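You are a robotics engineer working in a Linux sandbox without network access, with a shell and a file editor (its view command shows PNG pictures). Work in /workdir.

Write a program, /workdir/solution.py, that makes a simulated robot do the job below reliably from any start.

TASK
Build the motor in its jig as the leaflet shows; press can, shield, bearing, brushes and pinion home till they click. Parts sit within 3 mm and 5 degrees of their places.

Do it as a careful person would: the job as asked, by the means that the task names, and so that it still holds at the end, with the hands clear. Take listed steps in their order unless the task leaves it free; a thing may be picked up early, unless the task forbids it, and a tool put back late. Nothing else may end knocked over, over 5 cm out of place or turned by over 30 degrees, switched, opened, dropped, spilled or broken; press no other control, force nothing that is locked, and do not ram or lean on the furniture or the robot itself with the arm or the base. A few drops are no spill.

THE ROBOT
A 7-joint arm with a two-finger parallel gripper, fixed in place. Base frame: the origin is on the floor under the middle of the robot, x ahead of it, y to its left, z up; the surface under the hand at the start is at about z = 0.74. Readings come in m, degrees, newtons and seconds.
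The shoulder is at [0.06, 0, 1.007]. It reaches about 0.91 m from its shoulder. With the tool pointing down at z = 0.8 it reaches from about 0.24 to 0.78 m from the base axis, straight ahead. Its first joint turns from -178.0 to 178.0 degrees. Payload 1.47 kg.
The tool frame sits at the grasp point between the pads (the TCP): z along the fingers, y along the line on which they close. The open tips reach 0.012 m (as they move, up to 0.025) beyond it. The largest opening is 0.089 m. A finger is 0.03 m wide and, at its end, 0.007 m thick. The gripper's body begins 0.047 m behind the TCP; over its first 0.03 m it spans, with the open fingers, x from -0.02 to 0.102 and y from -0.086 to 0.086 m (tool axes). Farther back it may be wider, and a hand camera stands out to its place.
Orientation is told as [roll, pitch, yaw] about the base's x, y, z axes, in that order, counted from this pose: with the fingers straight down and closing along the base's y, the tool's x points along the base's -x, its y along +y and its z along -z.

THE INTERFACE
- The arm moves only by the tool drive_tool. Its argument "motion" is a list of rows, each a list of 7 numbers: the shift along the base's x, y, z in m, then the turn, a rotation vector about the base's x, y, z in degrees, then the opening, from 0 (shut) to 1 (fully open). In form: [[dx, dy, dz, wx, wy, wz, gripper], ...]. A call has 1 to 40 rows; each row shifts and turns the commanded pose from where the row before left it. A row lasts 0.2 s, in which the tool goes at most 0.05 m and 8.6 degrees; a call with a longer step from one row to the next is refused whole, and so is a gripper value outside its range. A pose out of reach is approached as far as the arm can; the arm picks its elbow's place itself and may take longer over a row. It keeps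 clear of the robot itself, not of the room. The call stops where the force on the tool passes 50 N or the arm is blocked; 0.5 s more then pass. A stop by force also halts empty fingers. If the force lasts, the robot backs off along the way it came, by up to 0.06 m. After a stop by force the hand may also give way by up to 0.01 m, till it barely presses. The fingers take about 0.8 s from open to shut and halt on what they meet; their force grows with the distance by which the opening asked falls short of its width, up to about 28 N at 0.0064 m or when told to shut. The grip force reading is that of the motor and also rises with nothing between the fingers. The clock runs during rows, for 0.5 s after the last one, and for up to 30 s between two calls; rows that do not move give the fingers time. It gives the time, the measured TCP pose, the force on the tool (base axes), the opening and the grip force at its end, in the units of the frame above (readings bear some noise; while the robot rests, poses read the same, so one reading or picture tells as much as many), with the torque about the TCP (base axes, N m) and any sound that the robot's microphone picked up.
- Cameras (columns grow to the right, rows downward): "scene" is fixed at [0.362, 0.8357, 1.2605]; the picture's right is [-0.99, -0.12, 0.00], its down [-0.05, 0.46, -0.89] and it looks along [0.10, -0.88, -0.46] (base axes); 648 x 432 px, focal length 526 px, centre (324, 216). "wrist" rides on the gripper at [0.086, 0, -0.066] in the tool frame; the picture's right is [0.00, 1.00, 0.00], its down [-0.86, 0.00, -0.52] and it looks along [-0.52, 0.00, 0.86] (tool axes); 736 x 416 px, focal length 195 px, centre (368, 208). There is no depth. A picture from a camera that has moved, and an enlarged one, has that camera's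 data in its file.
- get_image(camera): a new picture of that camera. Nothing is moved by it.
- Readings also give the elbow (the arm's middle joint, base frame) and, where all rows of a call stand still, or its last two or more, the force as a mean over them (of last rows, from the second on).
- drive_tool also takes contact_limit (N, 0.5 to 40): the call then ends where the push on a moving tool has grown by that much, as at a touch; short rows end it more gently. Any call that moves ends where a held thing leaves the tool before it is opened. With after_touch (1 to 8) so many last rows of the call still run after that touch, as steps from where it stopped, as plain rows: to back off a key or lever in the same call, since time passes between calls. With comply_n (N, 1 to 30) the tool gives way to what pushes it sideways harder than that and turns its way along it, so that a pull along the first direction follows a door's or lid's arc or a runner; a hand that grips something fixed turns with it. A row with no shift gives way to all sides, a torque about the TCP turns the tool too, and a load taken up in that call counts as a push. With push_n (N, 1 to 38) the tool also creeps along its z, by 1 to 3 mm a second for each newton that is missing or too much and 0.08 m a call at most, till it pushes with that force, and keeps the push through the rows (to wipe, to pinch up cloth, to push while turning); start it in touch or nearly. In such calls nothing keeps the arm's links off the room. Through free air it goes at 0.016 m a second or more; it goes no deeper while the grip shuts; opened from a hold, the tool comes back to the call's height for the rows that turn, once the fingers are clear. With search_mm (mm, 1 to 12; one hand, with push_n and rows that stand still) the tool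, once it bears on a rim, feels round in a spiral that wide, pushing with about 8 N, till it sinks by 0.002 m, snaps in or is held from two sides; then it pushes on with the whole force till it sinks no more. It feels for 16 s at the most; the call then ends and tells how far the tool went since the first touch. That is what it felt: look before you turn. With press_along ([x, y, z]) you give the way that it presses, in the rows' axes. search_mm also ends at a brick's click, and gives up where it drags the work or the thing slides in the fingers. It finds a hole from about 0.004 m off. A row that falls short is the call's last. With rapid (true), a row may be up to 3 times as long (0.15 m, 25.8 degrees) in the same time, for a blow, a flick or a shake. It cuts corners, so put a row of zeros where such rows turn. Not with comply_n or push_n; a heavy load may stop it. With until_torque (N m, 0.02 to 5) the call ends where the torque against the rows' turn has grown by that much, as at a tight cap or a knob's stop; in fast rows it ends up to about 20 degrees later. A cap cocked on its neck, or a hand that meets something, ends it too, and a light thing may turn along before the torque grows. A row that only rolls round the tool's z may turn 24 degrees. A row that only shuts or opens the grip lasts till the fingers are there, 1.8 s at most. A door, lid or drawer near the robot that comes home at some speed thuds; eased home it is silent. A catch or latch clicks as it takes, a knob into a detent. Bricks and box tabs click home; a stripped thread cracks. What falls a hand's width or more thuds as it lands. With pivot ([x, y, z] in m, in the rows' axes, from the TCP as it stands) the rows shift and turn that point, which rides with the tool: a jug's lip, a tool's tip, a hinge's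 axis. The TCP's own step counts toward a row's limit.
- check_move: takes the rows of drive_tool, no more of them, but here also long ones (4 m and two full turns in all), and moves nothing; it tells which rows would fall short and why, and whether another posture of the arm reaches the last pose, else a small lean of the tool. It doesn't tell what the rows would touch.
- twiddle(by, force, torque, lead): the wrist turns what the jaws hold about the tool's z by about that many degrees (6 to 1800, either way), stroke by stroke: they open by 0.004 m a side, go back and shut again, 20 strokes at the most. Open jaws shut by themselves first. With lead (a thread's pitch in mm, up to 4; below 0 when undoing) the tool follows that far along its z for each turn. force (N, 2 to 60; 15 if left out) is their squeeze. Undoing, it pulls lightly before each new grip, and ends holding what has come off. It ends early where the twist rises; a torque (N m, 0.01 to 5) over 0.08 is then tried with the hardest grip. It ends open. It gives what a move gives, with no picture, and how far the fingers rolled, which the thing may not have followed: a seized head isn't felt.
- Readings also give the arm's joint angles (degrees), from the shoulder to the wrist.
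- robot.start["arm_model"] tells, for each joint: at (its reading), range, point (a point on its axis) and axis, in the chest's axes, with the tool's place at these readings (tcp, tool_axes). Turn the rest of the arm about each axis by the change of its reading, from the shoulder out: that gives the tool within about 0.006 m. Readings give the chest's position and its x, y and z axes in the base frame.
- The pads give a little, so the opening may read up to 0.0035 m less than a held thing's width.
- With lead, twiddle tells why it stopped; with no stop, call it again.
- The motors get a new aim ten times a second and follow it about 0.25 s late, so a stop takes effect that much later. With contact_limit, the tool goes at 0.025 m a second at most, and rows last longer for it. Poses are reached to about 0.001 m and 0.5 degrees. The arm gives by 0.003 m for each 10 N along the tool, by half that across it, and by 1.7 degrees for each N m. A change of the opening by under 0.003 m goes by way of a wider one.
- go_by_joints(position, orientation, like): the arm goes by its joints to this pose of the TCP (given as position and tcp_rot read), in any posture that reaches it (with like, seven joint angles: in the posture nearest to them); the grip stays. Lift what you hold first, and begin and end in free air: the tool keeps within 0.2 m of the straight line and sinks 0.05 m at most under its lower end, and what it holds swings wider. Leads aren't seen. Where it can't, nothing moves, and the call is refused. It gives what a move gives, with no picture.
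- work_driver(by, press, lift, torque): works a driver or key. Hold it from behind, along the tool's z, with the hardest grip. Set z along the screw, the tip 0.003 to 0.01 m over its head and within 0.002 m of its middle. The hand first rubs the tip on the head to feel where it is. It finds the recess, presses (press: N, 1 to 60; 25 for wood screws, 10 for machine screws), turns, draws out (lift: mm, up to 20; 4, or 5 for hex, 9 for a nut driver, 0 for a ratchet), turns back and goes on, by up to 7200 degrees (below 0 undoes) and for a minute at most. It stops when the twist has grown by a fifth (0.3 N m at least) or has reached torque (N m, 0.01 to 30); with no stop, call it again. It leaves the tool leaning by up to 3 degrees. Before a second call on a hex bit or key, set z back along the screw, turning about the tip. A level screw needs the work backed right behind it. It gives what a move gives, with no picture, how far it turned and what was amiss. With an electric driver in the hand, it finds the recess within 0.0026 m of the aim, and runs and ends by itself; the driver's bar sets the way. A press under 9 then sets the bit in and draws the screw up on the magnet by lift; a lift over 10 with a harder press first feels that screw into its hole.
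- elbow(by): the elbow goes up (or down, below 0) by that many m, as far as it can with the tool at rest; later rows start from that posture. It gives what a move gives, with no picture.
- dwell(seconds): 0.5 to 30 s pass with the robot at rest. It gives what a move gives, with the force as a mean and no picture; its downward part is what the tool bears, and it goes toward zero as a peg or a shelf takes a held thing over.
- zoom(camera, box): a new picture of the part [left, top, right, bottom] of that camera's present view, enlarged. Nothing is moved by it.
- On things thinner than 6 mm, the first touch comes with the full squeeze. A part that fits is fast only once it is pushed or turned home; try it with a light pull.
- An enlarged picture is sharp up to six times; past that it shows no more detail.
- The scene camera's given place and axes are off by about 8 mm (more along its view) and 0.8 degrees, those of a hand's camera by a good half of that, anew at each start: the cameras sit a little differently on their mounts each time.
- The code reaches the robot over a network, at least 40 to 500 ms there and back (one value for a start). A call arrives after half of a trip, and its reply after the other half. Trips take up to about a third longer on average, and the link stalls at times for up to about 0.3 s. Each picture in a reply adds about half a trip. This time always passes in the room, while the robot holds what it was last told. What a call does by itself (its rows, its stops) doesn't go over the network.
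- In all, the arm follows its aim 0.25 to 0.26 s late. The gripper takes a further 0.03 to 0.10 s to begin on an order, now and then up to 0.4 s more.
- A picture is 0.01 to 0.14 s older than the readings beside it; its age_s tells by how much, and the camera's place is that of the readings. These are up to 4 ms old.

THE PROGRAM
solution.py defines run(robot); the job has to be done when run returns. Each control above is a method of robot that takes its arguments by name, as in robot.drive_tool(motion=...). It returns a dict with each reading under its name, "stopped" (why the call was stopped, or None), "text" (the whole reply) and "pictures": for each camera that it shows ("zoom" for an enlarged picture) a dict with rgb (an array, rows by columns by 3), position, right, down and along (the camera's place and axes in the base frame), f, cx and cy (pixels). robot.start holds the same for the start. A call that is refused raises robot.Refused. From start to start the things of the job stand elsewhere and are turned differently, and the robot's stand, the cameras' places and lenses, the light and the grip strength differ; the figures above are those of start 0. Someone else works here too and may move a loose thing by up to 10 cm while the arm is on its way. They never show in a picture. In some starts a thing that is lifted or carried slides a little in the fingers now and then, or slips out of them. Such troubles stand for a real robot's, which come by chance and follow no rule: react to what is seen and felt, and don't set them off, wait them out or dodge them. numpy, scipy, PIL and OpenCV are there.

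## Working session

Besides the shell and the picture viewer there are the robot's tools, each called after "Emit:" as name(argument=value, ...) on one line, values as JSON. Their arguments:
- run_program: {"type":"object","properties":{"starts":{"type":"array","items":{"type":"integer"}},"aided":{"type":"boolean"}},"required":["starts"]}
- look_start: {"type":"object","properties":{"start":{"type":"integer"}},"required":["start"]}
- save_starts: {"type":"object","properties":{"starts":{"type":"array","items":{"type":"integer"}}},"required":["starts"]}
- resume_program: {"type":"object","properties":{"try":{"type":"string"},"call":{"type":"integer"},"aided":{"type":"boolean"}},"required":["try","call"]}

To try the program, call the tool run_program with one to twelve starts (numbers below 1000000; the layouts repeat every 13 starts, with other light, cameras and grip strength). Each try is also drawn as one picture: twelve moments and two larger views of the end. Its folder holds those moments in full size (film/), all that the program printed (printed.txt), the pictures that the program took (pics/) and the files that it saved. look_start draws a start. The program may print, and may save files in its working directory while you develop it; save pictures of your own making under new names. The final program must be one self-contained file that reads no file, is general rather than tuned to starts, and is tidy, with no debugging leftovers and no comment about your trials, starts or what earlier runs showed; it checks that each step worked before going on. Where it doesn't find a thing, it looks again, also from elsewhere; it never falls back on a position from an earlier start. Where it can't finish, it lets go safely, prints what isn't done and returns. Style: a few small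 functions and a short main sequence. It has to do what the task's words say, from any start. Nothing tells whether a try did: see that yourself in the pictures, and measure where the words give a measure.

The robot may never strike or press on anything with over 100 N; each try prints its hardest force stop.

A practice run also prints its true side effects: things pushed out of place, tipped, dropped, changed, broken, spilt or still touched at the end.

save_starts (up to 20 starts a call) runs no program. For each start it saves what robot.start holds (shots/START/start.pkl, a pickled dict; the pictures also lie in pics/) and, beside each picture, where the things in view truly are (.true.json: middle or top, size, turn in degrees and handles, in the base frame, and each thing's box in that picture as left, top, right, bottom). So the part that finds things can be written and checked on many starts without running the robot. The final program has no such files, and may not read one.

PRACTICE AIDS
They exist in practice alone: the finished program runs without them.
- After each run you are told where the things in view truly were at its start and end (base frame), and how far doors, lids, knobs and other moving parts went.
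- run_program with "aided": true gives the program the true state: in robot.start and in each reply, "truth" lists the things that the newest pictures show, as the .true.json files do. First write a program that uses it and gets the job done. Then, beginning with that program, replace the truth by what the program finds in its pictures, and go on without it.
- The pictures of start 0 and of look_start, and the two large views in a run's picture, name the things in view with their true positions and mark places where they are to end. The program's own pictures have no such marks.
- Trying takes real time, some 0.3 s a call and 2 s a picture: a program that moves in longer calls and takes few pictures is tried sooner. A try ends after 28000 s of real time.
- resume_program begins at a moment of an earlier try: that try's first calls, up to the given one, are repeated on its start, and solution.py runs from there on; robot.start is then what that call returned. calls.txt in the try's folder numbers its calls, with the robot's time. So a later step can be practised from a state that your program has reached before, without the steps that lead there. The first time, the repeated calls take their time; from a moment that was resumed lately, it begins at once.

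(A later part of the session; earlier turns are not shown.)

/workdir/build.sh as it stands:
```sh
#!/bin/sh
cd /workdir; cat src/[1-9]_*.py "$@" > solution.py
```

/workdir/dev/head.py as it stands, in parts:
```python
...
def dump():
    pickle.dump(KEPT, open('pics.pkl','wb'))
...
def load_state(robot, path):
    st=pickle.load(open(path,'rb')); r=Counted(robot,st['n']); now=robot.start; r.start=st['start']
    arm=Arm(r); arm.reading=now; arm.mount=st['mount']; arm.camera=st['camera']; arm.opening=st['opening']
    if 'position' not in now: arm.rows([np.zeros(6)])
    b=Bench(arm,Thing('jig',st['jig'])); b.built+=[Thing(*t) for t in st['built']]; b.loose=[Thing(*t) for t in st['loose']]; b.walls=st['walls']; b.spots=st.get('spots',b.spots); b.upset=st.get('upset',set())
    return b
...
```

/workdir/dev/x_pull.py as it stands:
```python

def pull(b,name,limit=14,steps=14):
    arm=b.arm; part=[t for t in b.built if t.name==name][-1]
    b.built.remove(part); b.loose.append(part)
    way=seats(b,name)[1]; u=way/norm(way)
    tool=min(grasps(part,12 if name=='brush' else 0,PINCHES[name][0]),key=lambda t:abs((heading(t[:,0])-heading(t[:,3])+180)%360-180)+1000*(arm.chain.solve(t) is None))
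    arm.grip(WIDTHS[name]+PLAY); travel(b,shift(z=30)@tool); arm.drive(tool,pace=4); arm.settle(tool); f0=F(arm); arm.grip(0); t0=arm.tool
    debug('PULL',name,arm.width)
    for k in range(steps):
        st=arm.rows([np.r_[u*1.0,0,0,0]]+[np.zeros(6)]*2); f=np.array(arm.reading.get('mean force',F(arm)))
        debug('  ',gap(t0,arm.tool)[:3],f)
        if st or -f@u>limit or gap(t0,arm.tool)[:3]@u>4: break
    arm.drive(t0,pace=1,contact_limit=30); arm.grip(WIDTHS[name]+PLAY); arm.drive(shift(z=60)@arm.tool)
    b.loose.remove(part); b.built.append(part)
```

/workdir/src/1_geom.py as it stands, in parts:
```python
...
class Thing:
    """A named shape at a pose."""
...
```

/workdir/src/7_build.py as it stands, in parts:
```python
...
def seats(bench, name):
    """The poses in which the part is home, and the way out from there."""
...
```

Emit:
run_program(starts=[13,14,15,16,17,19])

```text
start 13: the program ran to its end; ended at 574 s after 278 calls; force stops 0; side effects: none; picture: runs/021_start13/film.png
truly, at the start (base frame, m): brush end cap middle [0.704, 0.183, 0.76], turned 150.0 degrees; wound armature middle [0.467, 0.084, 0.759], turned 46.0 degrees; brass spacer middle [0.382, 0.28, 0.745], turned -165.0 degrees; motor can middle [0.449, 0.202, 0.77], turned 42.0 degrees; front shield middle [0.574, 0.235, 0.749], turned -38.0 degrees; front bearing middle [0.683, -0.131, 0.745], turned 128.0 degrees; brush cartridge middle [0.568, -0.07, 0.747], turned -30.0 degrees; brush cartridge middle [0.491, -0.025, 0.747], turned -23.0 degrees; motor pinion middle [0.642, 0.107, 0.748], turned 71.0 degrees; armature stand middle [0.54, 0.335, 0.756], turned -90.0 degrees
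truly, at the end (base frame, m): brush end cap middle [0.54, 0.1, 0.78], turned 90.0 degrees; wound armature middle [0.54, 0.1, 0.827], turned -93.0 degrees; motor can middle [0.54, 0.1, 0.824], turned -90.0 degrees; front shield middle [0.54, 0.1, 0.859], turned 0.0 degrees; front bearing middle [0.54, 0.1, 0.868], turned -127.0 degrees; brush cartridge middle [0.54, 0.13, 0.783], turned -180.0 degrees; brush cartridge middle [0.54, 0.069, 0.783], turned 0.0 degrees; motor pinion middle [0.54, 0.1, 0.886], turned 92.0 degrees; armature stand middle [0.54, 0.335, 0.756], turned -90.0 degrees; leaflet middle [0.868, 0.114, 0.873], turned -92.0 degrees
the armature is no longer where it was

start 14: the program ran to its end; ended at 740 s after 307 calls; force stops 0; side effects: none; picture: runs/021_start14/film.png
truly, at the start (base frame, m): brush end cap middle [0.457, 0.281, 0.76], turned -123.0 degrees; wound armature middle [0.662, 0.245, 0.759], turned -165.0 degrees; brass spacer middle [0.506, -0.155, 0.745], turned 3.0 degrees; motor can middle [0.425, 0.067, 0.77], turned 136.0 degrees; front shield middle [0.675, 0.088, 0.749], turned -140.0 degrees; front bearing middle [0.381, 0.174, 0.745], turned -145.0 degrees; brush cartridge middle [0.607, 0.007, 0.747], turned 13.0 degrees; brush cartridge middle [0.586, -0.087, 0.747], turned -2.0 degrees; motor pinion middle [0.547, 0.045, 0.748], turned 100.0 degrees
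truly, at the end (base frame, m): brush end cap middle [0.54, 0.15, 0.78], turned 90.0 degrees; wound armature middle [0.54, 0.149, 0.827], turned -44.0 degrees; brass spacer middle [0.541, 0.149, 0.857], turned 93.0 degrees; motor can middle [0.54, 0.15, 0.824], turned -89.0 degrees; front shield middle [0.675, 0.087, 0.749], turned -140.0 degrees; front bearing middle [0.366, 0.249, 0.745], turned -25.0 degrees; brush cartridge middle [0.54, 0.18, 0.783], turned -179.0 degrees; brush cartridge middle [0.54, 0.119, 0.783], turned 0.0 degrees; motor pinion middle [0.541, -0.05, 0.748], turned -177.0 degrees; leaflet middle [0.899, 0.017, 0.873], turned -86.0 degrees
the can is no longer where it was
a move was stopped in row 8: the held thing left the tool; the commanded pose is now the measured one
a move was stopped in row 14: the held thing left the tool; the commanded pose is now the measured one
the shield could not be fitted; not fitted: shield, bearing, pinion

start 15: the program ran to its end; ended at 944 s after 468 calls; force stops 0; side effects: none; picture: runs/021_start15/film.png
truly, at the start (base frame, m): brush end cap middle [0.692, -0.01, 0.76], turned -114.0 degrees; wound armature middle [0.487, 0.035, 0.759], turned 6.0 degrees; brass spacer middle [0.532, 0.259, 0.745], turned 142.0 degrees; motor can middle [0.74, 0.126, 0.77], turned -125.0 degrees; front shield middle [0.73, 0.261, 0.749], turned -64.0 degrees; front bearing middle [0.466, -0.069, 0.745], turned 83.0 degrees; brush cartridge middle [0.62, 0.051, 0.747], turned -10.0 degrees; brush cartridge middle [0.616, -0.052, 0.747], turned -23.0 degrees; motor pinion middle [0.605, -0.002, 0.748], turned 84.0 degrees
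truly, at the end (base frame, m): brush end cap middle [0.59, 0.15, 0.78], turned 90.0 degrees; wound armature middle [0.59, 0.15, 0.827], turned -135.0 degrees; brass spacer middle [0.591, 0.15, 0.857], turned -173.0 degrees; motor can middle [0.591, 0.15, 0.824], turned -89.0 degrees; front shield middle [0.591, 0.15, 0.859], turned 0.0 degrees; front bearing middle [0.466, -0.069, 0.745], turned 83.0 degrees; brush cartridge middle [0.59, 0.181, 0.783], turned -180.0 degrees; brush cartridge middle [0.59, 0.12, 0.783], turned 0.0 degrees; motor pinion middle [0.605, -0.002, 0.748], turned 84.0 degrees; armature stand middle [0.59, 0.385, 0.756], turned -90.0 degrees; leaflet middle [0.908, 0.128, 0.873], turned -92.0 degrees
the shield could not be pressed home
the shield could not be pressed home
the shield could not be pressed home
the shield could not be pressed home
the shield could not be pressed home
the shield could not be pressed home
the shield could not be pressed home
the shield could not be pressed home
the shield could not be fitted; not fitted: shield, bearing, pinion

start 16: the program ran to its end; ended at 795 s after 425 calls; force stops 0; side effects: none; picture: runs/021_start16/film.png
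truly, at the start (base frame, m): brush end cap middle [0.548, 0.268, 0.76], turned -108.0 degrees; wound armature middle [0.675, 0.189, 0.759], turned -25.0 degrees; brass spacer middle [0.498, 0.168, 0.745], turned 175.0 degrees; motor can middle [0.738, 0.363, 0.77], turned -126.0 degrees; front shield middle [0.573, -0.111, 0.749], turned -63.0 degrees; front bearing middle [0.709, 0.042, 0.745], turned -167.0 degrees; brush cartridge middle [0.437, 0.063, 0.747], turned -8.0 degrees; brush cartridge middle [0.585, -0.005, 0.747], turned 6.0 degrees; motor pinion middle [0.652, 0.026, 0.748], turned -144.0 degrees
truly, at the end (base frame, m): brush end cap middle [0.59, 0.15, 0.78], turned -90.0 degrees; wound armature middle [0.59, 0.15, 0.827], turned 101.0 degrees; brass spacer middle [0.59, 0.15, 0.857], turned -109.0 degrees; motor can middle [0.591, 0.151, 0.824], turned -90.0 degrees; front shield middle [0.591, 0.151, 0.859], turned 0.0 degrees; front bearing middle [0.709, 0.042, 0.745], turned -167.0 degrees; brush cartridge middle [0.59, 0.12, 0.783], turned 0.0 degrees; brush cartridge middle [0.59, 0.181, 0.783], turned -180.0 degrees; motor pinion middle [0.652, 0.026, 0.748], turned -144.0 degrees; armature stand middle [0.59, 0.385, 0.756], turned -90.0 degrees; leaflet middle [0.889, 0.023, 0.873], turned -101.0 degrees
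the shield is not in the fingers
the shield could not be pressed home
the shield could not be pressed home
the shield could not be pressed home
the shield could not be pressed home
the shield could not be pressed home
the shield could not be pressed home
the shield could not be pressed home
the shield could not be fitted; not fitted: shield, bearing, pinion

start 17: the program ran to its end; ended at 982 s after 437 calls; force stops 0; side effects: none; picture: runs/021_start17/film.png
truly, at the start (base frame, m): brush end cap middle [0.396, 0.269, 0.76], turned -69.0 degrees; wound armature middle [0.412, 0.14, 0.759], turned -166.0 degrees; brass spacer middle [0.584, 0.2, 0.745], turned -120.0 degrees; motor can middle [0.653, 0.226, 0.77], turned 174.0 degrees; front shield middle [0.524, -0.222, 0.749], turned 114.0 degrees; front bearing middle [0.494, 0.201, 0.745], turned -7.0 degrees; brush cartridge middle [0.627, -0.051, 0.747], turned 14.0 degrees; brush cartridge middle [0.525, -0.072, 0.747], turned -11.0 degrees; motor pinion middle [0.737, 0.081, 0.748], turned 55.0 degrees; armature stand middle [0.54, 0.335, 0.756], turned -90.0 degrees
truly, at the end (base frame, m): brush end cap middle [0.54, 0.1, 0.78], turned -90.0 degrees; wound armature middle [0.54, 0.101, 0.827], turned -75.0 degrees; brass spacer middle [0.54, 0.101, 0.857], turned -119.0 degrees; motor can middle [0.541, 0.101, 0.824], turned -90.0 degrees; front shield middle [0.541, 0.101, 0.859], turned -180.0 degrees; front bearing middle [0.494, 0.201, 0.745], turned -7.0 degrees; brush cartridge middle [0.54, 0.07, 0.783], turned 0.0 degrees; brush cartridge middle [0.54, 0.131, 0.783], turned -180.0 degrees; motor pinion middle [0.737, 0.081, 0.748], turned 55.0 degrees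; armature stand middle [0.54, 0.335, 0.756], turned -90.0 degrees; leaflet middle [0.869, 0.223, 0.873], turned -89.0 degrees
the shield could not be pressed home
the shield could not be pressed home
the shield could not be pressed home
the shield could not be pressed home
the shield could not be pressed home
the shield could not be pressed home
the shield could not be pressed home
the shield could not be pressed home
the shield could not be fitted; not fitted: shield, bearing, pinion

start 19: the program ran to its end; ended at 475 s after 214 calls; force stops 0; side effects: none; picture: runs/021_start19/film.png
truly, at the start (base frame, m): brush end cap middle [0.649, 0.271, 0.76], turned -86.0 degrees; wound armature middle [0.674, 0.591, 0.759], turned -162.0 degrees; brass spacer middle [0.419, 0.284, 0.745], turned 50.0 degrees; motor can middle [0.596, 0.414, 0.77], turned -122.0 degrees; front shield middle [0.402, 0.104, 0.749], turned -138.0 degrees; front bearing middle [0.438, 0.332, 0.745], turned 103.0 degrees; brush cartridge middle [0.51, 0.19, 0.747], turned -7.0 degrees; brush cartridge middle [0.511, 0.066, 0.747], turned 4.0 degrees; motor pinion middle [0.388, 0.346, 0.748], turned 157.0 degrees; leaflet middle [0.875, 0.2, 0.873], turned -95.0 degrees
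truly, at the end (base frame, m): brush end cap middle [0.54, 0.3, 0.78], turned -90.0 degrees; wound armature middle [0.674, 0.591, 0.759], turned -162.0 degrees; brass spacer middle [0.452, 0.239, 0.745], turned 68.0 degrees; motor can middle [0.365, 0.502, 0.77], turned -91.0 degrees; front shield middle [0.402, 0.104, 0.749], turned -138.0 degrees; front bearing middle [0.366, 0.3, 0.761], turned -138.0 degrees; brush cartridge middle [0.444, 0.465, 0.747], turned 114.0 degrees; brush cartridge middle [0.511, 0.066, 0.747], turned 4.0 degrees; motor pinion middle [0.368, 0.305, 0.748], turned -105.0 degrees; armature stand middle [0.54, 0.535, 0.756], turned -90.0 degrees
a move was stopped in row 40: the held thing left the tool; the commanded pose is now the measured one
the spacer is no longer where it was
a move was stopped in row 29: the held thing left the tool; the commanded pose is now the measured one
the armature could not be fitted; not fitted: armature, brush, brush, can, spacer, shield, bearing, pinion
```

```bash
cd /workdir; python3 dev/summ.py 021
```

```text
021_start13 | cap@44 p0.6 | armature@65 MOVE:armature t15 | armature@82 !!the armature is no longer where it was [406, -148, 827] | armature@90 t40 p0.0 | brush@111 *snap p0.3 | brush@134 *snap p-1.9 | can@159 *snap p-0.1 | spacer@178 t15 p-0.6 | shield@198 p1.4 *snap T-0.5 | bearing@230 *snap p-0.2 | pinion@254 *snap p-0.6 END cpu 31

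021_start14 | cap@44 p0.0 | armature@67 t45 p-0.1 | brush@85 *snap p0.8 | brush@107 *snap p-0.7 | can@126 !!the can is no longer where it was [424, 68, 869] | can@135 slid[0.5, 0.1, -3.5, 0.2, -0.5, 0.3] *snap p0.1 | spacer@157 t15 p-0.7 | shield@175 !!a move was stopped in row 8: the held thing left the tool; the command[626, 121, 892] | shield@192 MOVE:pinion !!a move was stopped in row 14: the held thing left the tool; the comman[544, -20, 842] | shield@207 MOVE:pinion | shield@224 MOVE:bearing | shield@240 MOVE:pinion | shield@258 MOVE:pinion | shield@274 MOVE:pinion | shield@290 MOVE:pinion END cpu 308

021_start15 | cap@47 p0.4 | armature@72 t45 p16.8 F-0.6 | brush@95 *snap p0.3 | brush@119 *snap p-0.7 | can@144 *snap p-0.4 | spacer@164 t15 p-0.7 | shield@187 t15 *snap+pop p-0.3 T-1.1 T-0.9 T-1.1 !!the shield could not be pressed home [588, 151, 944] | shield@224 seat?0.82 T-0.8 T-1.0 T-0.9 !!the shield could not be pressed home [589, 150, 946] | shield@249 seat?0.82 T-0.8 T-0.8 T-0.9 !!the shield could not be pressed home [589, 150, 945] | shield@284 seat?0.82 T-0.8 T-1.0 T-0.9 !!the shield could not be pressed home [590, 149, 945] | shield@321 seat?0.83 T-1.0 T-1.1 T-0.9 !!the shield could not be pressed home [590, 150, 945] | shield@356 seat?0.83 T-0.9 T-1.0 T-1.0 !!the shield could not be pressed home [590, 150, 946] | shield@394 seat?0.82 T-1.2 T-0.9 T-0.9 !!the shield could not be pressed home [589, 150, 944] | shield@431 seat?0.81 T-0.8 T-1.0 T-0.9 !!the shield could not be pressed home [589, 149, 944] END cpu 28

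021_start16 | cap@45 p0.3 | armature@67 MOVE:armature | armature@86 t40 p-0.5 | brush@106 *snap p1.0 | brush@125 *snap p-1.4 | can@146 t15 *snap p0.2 | spacer@166 t15 p-0.2 | shield@190 !!the shield is not in the fingers [573, -111, 767] | shield@203 p2.0 *snap+pop T0.7 T0.5 T0.3 !!the shield could not be pressed home [589, 150, 940] | shield@239 seat?0.82 T0.5 T0.7 T0.7 !!the shield could not be pressed home [589, 149, 943] | shield@263 seat?0.82 T0.7 T0.8 T0.5 !!the shield could not be pressed home [590, 150, 941] | shield@295 seat?0.83 T0.5 T0.6 T0.6 !!the shield could not be pressed home [590, 150, 942] | shield@329 seat?0.82 T0.6 T0.5 T0.6 !!the shield could not be pressed home [589, 149, 943] | shield@360 seat?0.83 T0.6 T0.6 T0.6 !!the shield could not be pressed home [591, 149, 942] | shield@389 seat?0.82 T0.3 T0.3 T0.6 !!the shield could not be pressed home [590, 150, 941] END cpu 33

021_start17 | cap@45 p0.3 | armature@65 t45 p-0.3 | brush@89 *snap p0.2 | brush@109 *snap p-1.0 | can@131 *snap p-0.1 | spacer@152 t15 p-0.2 | shield@172 *snap+pop p-0.4 T-0.4 T-0.6 T-0.6 !!the shield could not be pressed home [540, 101, 946] | shield@211 seat?0.86 T-0.5 T-0.7 T-0.9 !!the shield could not be pressed home [538, 100, 946] | shield@235 seat?0.85 T-0.7 T-0.5 T-0.8 !!the shield could not be pressed home [539, 100, 945] | shield@268 seat?0.85 T-0.6 T-0.7 T-0.7 !!the shield could not be pressed home [539, 100, 945] | shield@300 seat?0.85 T-0.8 T-0.8 T-0.5 !!the shield could not be pressed home [539, 101, 944] | shield@335 seat?0.86 T-0.7 T-0.6 T-0.4 !!the shield could not be pressed home [540, 101, 943] | shield@371 seat?0.85 T-0.6 T-0.8 T-0.6 !!the shield could not be pressed home [539, 102, 944] | shield@406 seat?0.86 T-0.5 T-0.6 T-0.7 !!the shield could not be pressed home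 [539, 101, 945] END cpu 25

021_start19 | cap@45 p7.0 T0.8 | armature@75 MOVE:bearing | armature@93 MOVE:brush !!a move was stopped in row 40: the held thing left the tool; the comman[405, 478, 842] | armature@111 MOVE:spacer !!the spacer is no longer where it was [420, 285, 794] | armature@120 MOVE:can | armature@138 MOVE:pinion !!a move was stopped in row 29: the held thing left the tool; the comman[364, 301, 810] | armature@157 MOVE:bearing | armature@175 MOVE:bearing | armature@193 MOVE:bearing END cpu 142
```

```bash
cd /workdir && sed -i 's/PINCHES\[name\]\[0\])/*PINCHES[name][0],WIDTHS[name])/' dev/x_pull.py && cat > dev/tail_x.py <<'E'

def run(robot):
    try:
        b=load_state(robot,'/workdir/runs/021_start17/state_211.pkl'); arm=b.arm
        b.built.append(Thing('shield',seats(b,'shield')[0][0]))
        pull(b,'shield',10); pull(b,'can',10)
    finally: dump()
E
./build.sh dev/head.py dev/x_pull.py dev/tail_x.py; grep -h -B3 -A6 'pop' runs/021_start17/log.txt runs/021_start16/log.txt | cut -c1-200; grep -h 'pop' runs/021_start17/texts.txt
```

```text
sight shield 0.71 [-0.15 -0.19 -0.33 -0.01 -0.04  0.12] 0.71 [-0.36 -0.26 -0.51 -0.05  0.14  0.03]
hover [-0.62 -0.01  0.12  0.12 -0.15 -0.07]
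   [191] STOP stopped in row 16: the force on the tool changed by as much as was asked; the commanded pose now lies on the row's line, as far along as the tool got
   [191] HEARD snap, pop
push 8 False [-0.02 -0.01 -0.38 -0.1   0.31 -0.07] [0.5, -1.0, -1.2]
   [200] STOP stopped in row 22: the force on the tool changed by as much as was asked; the commanded pose now lies on the row's line, as far along as the tool got
push 15 False [ 1.02 -0.4  -0.37  0.    0.   -0.17] [-1.1, -0.4, 1.1]
push 22 False [ 0.62  1.1  -0.57 -0.07 -0.12 -0.17] [-5.5, -0.6, 15.6]
push 30 False [ 1.12 -0.3  -0.57  0.03 -0.1   0.23] [-7.3, -1.8, 14.4]
TROUBLE the shield could not be pressed home [539.9 100.8 945.7]
--
   [222] STOP stopped in row 17: the force on the tool changed by as much as was asked; the commanded pose now lies on the row's line, as far along as the tool got
push 8 False [-0.56 -0.17  1.96 -0.3   0.02  0.14] [-1.4, -0.6, 0.5]
   [229] STOP stopped in row 21: the force on the tool changed by as much as was asked; the commanded pose now lies on the row's line, as far along as the tool got
   [229] HEARD snap, pop
push 15 False [ 0.73 -0.6   0.65  0.03 -0.1   0.  ] [0.1, -1.2, 0.5]
push 22 False [ 0.03  0.    0.45 -0.07 -0.12 -0.1 ] [-5.2, -2.7, 15.0]
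push 30 False [-0.47  1.1   0.35 -0.02 -0.32  0.  ] [-6.3, -1.1, 15.8]
TROUBLE the shield could not be pressed home [589.4 150.2 940.5]
STATE shield 239 t 441.6 cpu 28
in seat shield 0.82 [  0.76   0.07  -0.14   0.02   0.03 179.78]
191 drive_tool "clock: 416.1\nposition: [0.5395, 0.1002, 0.8769]\ntcp_rot: [0.1, -0.5, -165.2]\nwrist_force: [0.5, -1.0, -1.2]\nft_torque: [-0.01, -0.07, -0.02]\nwidth: 0.0568\ngrasp_force: 27.6\njoint angles: [-5.1, 10.8, 17.6, 119.8, -4.4, 50.4, 0.3]\nelbow: [0.1638, 0.0081, 1.2855]\njoints allow a turn about the tool's z of: [180.0, -180.0]\nchest position: [-0.0001, 0.0, 1.0071]\nchest axes: [[1.0, 0.0, 0.0], [0.0, 1.0, 0.0], [0.0, 0.0, 1.0]]\nheard: snap, pop\nstopped in row 16: the force on the tool changed by as much as was asked; the commanded pose now lies on the row's line, as far along as the tool got"
```

Emit:
resume_program(try="021_start17", call=211)

```text
start 17: the program ran to its end; ended at 526 s after 29 calls; force stops 0; side effects: none; picture: runs/022_start17/film.png
truly, at the start (base frame, m): brush end cap middle [0.396, 0.269, 0.76], turned -69.0 degrees; wound armature middle [0.412, 0.14, 0.759], turned -166.0 degrees; brass spacer middle [0.584, 0.2, 0.745], turned -120.0 degrees; motor can middle [0.653, 0.226, 0.77], turned 174.0 degrees; front shield middle [0.524, -0.222, 0.749], turned 114.0 degrees; front bearing middle [0.494, 0.201, 0.745], turned -7.0 degrees; brush cartridge middle [0.627, -0.051, 0.747], turned 14.0 degrees; brush cartridge middle [0.525, -0.072, 0.747], turned -11.0 degrees; motor pinion middle [0.737, 0.081, 0.748], turned 55.0 degrees; armature stand middle [0.54, 0.335, 0.756], turned -90.0 degrees
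truly, at the end (base frame, m): brush end cap middle [0.54, 0.1, 0.78], turned -90.0 degrees; wound armature middle [0.54, 0.1, 0.827], turned -75.0 degrees; brass spacer middle [0.54, 0.1, 0.857], turned -119.0 degrees; motor can middle [0.541, 0.1, 0.825], turned -90.0 degrees; front shield middle [0.541, 0.1, 0.86], turned 180.0 degrees; front bearing middle [0.494, 0.201, 0.745], turned -7.0 degrees; brush cartridge middle [0.54, 0.069, 0.783], turned 0.0 degrees; brush cartridge middle [0.54, 0.131, 0.783], turned -180.0 degrees; motor pinion middle [0.737, 0.081, 0.748], turned 55.0 degrees; armature stand middle [0.54, 0.335, 0.756], turned -90.0 degrees; leaflet middle [0.869, 0.223, 0.873], turned -89.0 degrees
```

```bash
cd /workdir && cut -c1-120 runs/022_start17/log.txt; grep -v '  id ' runs/021_start14/log.txt | grep -A25 'STATE shield 175' | cut -c1-200; grep -A40 'STATE shield 192' runs/021_start14/log.txt | grep ' id ' | head -40
```

```text
PULL shield 56.9
   [ 0.1 -0.5  0.1] [ 0.15  0.53 -2.12]
   [ 0.1 -0.5  0.1] [ 0.32 -0.71 -2.84]
   [-0.1 -0.4  1.1] [ 0.13  0.01 -3.39]
   [-0.2 -0.5  1.6] [ 0.46  0.33 -4.29]
   [ 0.  -0.2  2.5] [-0.1  -0.21 -4.33]
   [-0.1 -0.2  4. ] [ 0.03  0.08 -4.26]
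   [-0.4 -0.2  5.1] [-0.07  0.19 -4.38]
PULL can 56.5
   [ 0.  -0.1  0.2] [ 0.99  0.34 -0.31]
   [ 0.1 -0.1  1.2] [ 0.24 -0.32 -2.08]
   [-0.2 -0.1  2.8] [ 0.14  0.01 -3.78]
   [-0.3 -0.3  3.5] [ 0.3   0.06 -4.3 ]
   [ 0.  -0.3  5.2] [-0.26  0.31 -4.48]
STATE shield 175 t 315.1 cpu 20
confirm shield 0.8 [-0.68  0.7  -0.14 -0.04 -0.04  0.11]
grip shield 56.6 tilt 0 [-0.35 -0.62  0.16 -0.26  0.13 -0.12]
   [190] STOP stopped in row 8: the held thing left the tool; the commanded pose is now the measured one
TROUBLE a move was stopped in row 8: the held thing left the tool; the commanded pose is now the measured one [626.4 120.6 891.5]
STATE shield 192 t 340.3 cpu 21
move aside pinion [540.85 -50.11 739.86]
confirm pinion 0.69 [-0.53  0.44  0.02  0.   -0.   -1.28]
grip pinion 18.7 tilt 0 [-0.24  0.51  0.01  0.27  0.12 -0.2 ]
   [205] STOP stopped in row 14: the held thing left the tool; the commanded pose is now the measured one
TROUBLE a move was stopped in row 14: the held thing left the tool; the commanded pose is now the measured one [544.2 -19.8 842.2]
STATE shield 207 t 392.4 cpu 64
move aside pinion [540.85 -50.11 739.86]
confirm pinion 0.7 [-0.73  0.82 -0.   -0.01 -0.01 -2.1 ]
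grip pinion 18.5 tilt 0 [-0.48  0.43 -0.26  0.29  0.14 -0.07]
   [222] STOP stopped in row 16: the force on the tool changed by as much as was asked; the commanded pose now lies on the row's line, as far along as the tool got
STATE shield 224 t 449.0 cpu 106
move aside bearing [365.   249.39 739.86]
confirm bearing 0.86 [-0.08  0.99 -0.   -0.03  0.   -0.  ]
grip bearing 21.9 tilt 0 [-0.55  0.05  0.28  0.03  0.2  -0.3 ]
   [238] STOP stopped in row 15: the force on the tool changed by as much as was asked; the commanded pose now lies on the row's line, as far along as the tool got
STATE shield 240 t 509.9 cpu 142
move aside pinion [540.85 -50.11 739.86]
confirm pinion 0.7 [ 0.09  0.41  0.03  0.    0.   -0.21]
grip pinion 18.6 tilt 0 [ 0.3   0.07  0.81  0.07  0.07 -0.26]
   [256] STOP stopped in row 15: the force on the tool changed by as much as was asked; the commanded pose now lies on the row's line, as far along as the tool got
  id shield 0 0.87 None 0.82 62
  id shield 90 0.22 None 0.0 62
  id shield 180 0.88 None 0.83 62
  id bearing 0 0.56 None 0.27 62
  id bearing 0 0.31 brass 0.0 28
  id pinion 0 0.8 brass 0.6 28
  id pinion 90 0.46 brass 0.35 28
  id pinion 180 0.0 brass 0.0 28
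```

```bash
cd /workdir; wc -l src/*.py dev/*.py; cat build.sh
```

```text
   279 src/1_geom.py
   197 src/2_vision.py
   150 src/3_arm.py
   227 src/4_survey.py
   111 src/5_plan.py
   167 src/6_steps.py
   163 src/7_build.py
    12 src/9_run.py
    27 dev/common.py
    18 dev/data.py
    90 dev/eng.py
    33 dev/head.py
    30 dev/kin.py
    19 dev/m_jig.py
    26 dev/m_jig2.py
    50 dev/m_p2.py
    48 dev/m_p3.py
    12 dev/m_parts.py
     6 dev/show.py
    24 dev/summ.py
     4 dev/t1.py
    13 dev/t2.py
    17 dev/t3.py
    19 dev/t4.py
     9 dev/t5.py
    11 dev/t6.py
    19 dev/t7.py
    14 dev/t8.py
    14 dev/t9.py
    15 dev/t_hand.py
     9 dev/tail_full.py
     9 dev/tail_survey.py
     7 dev/tail_x.py
    26 dev/tri0.py
    67 dev/x_common.py
    14 dev/x_pull.py
  1956 total
#!/bin/sh
cd /workdir; cat src/[1-9]_*.py "$@" > solution.py
```

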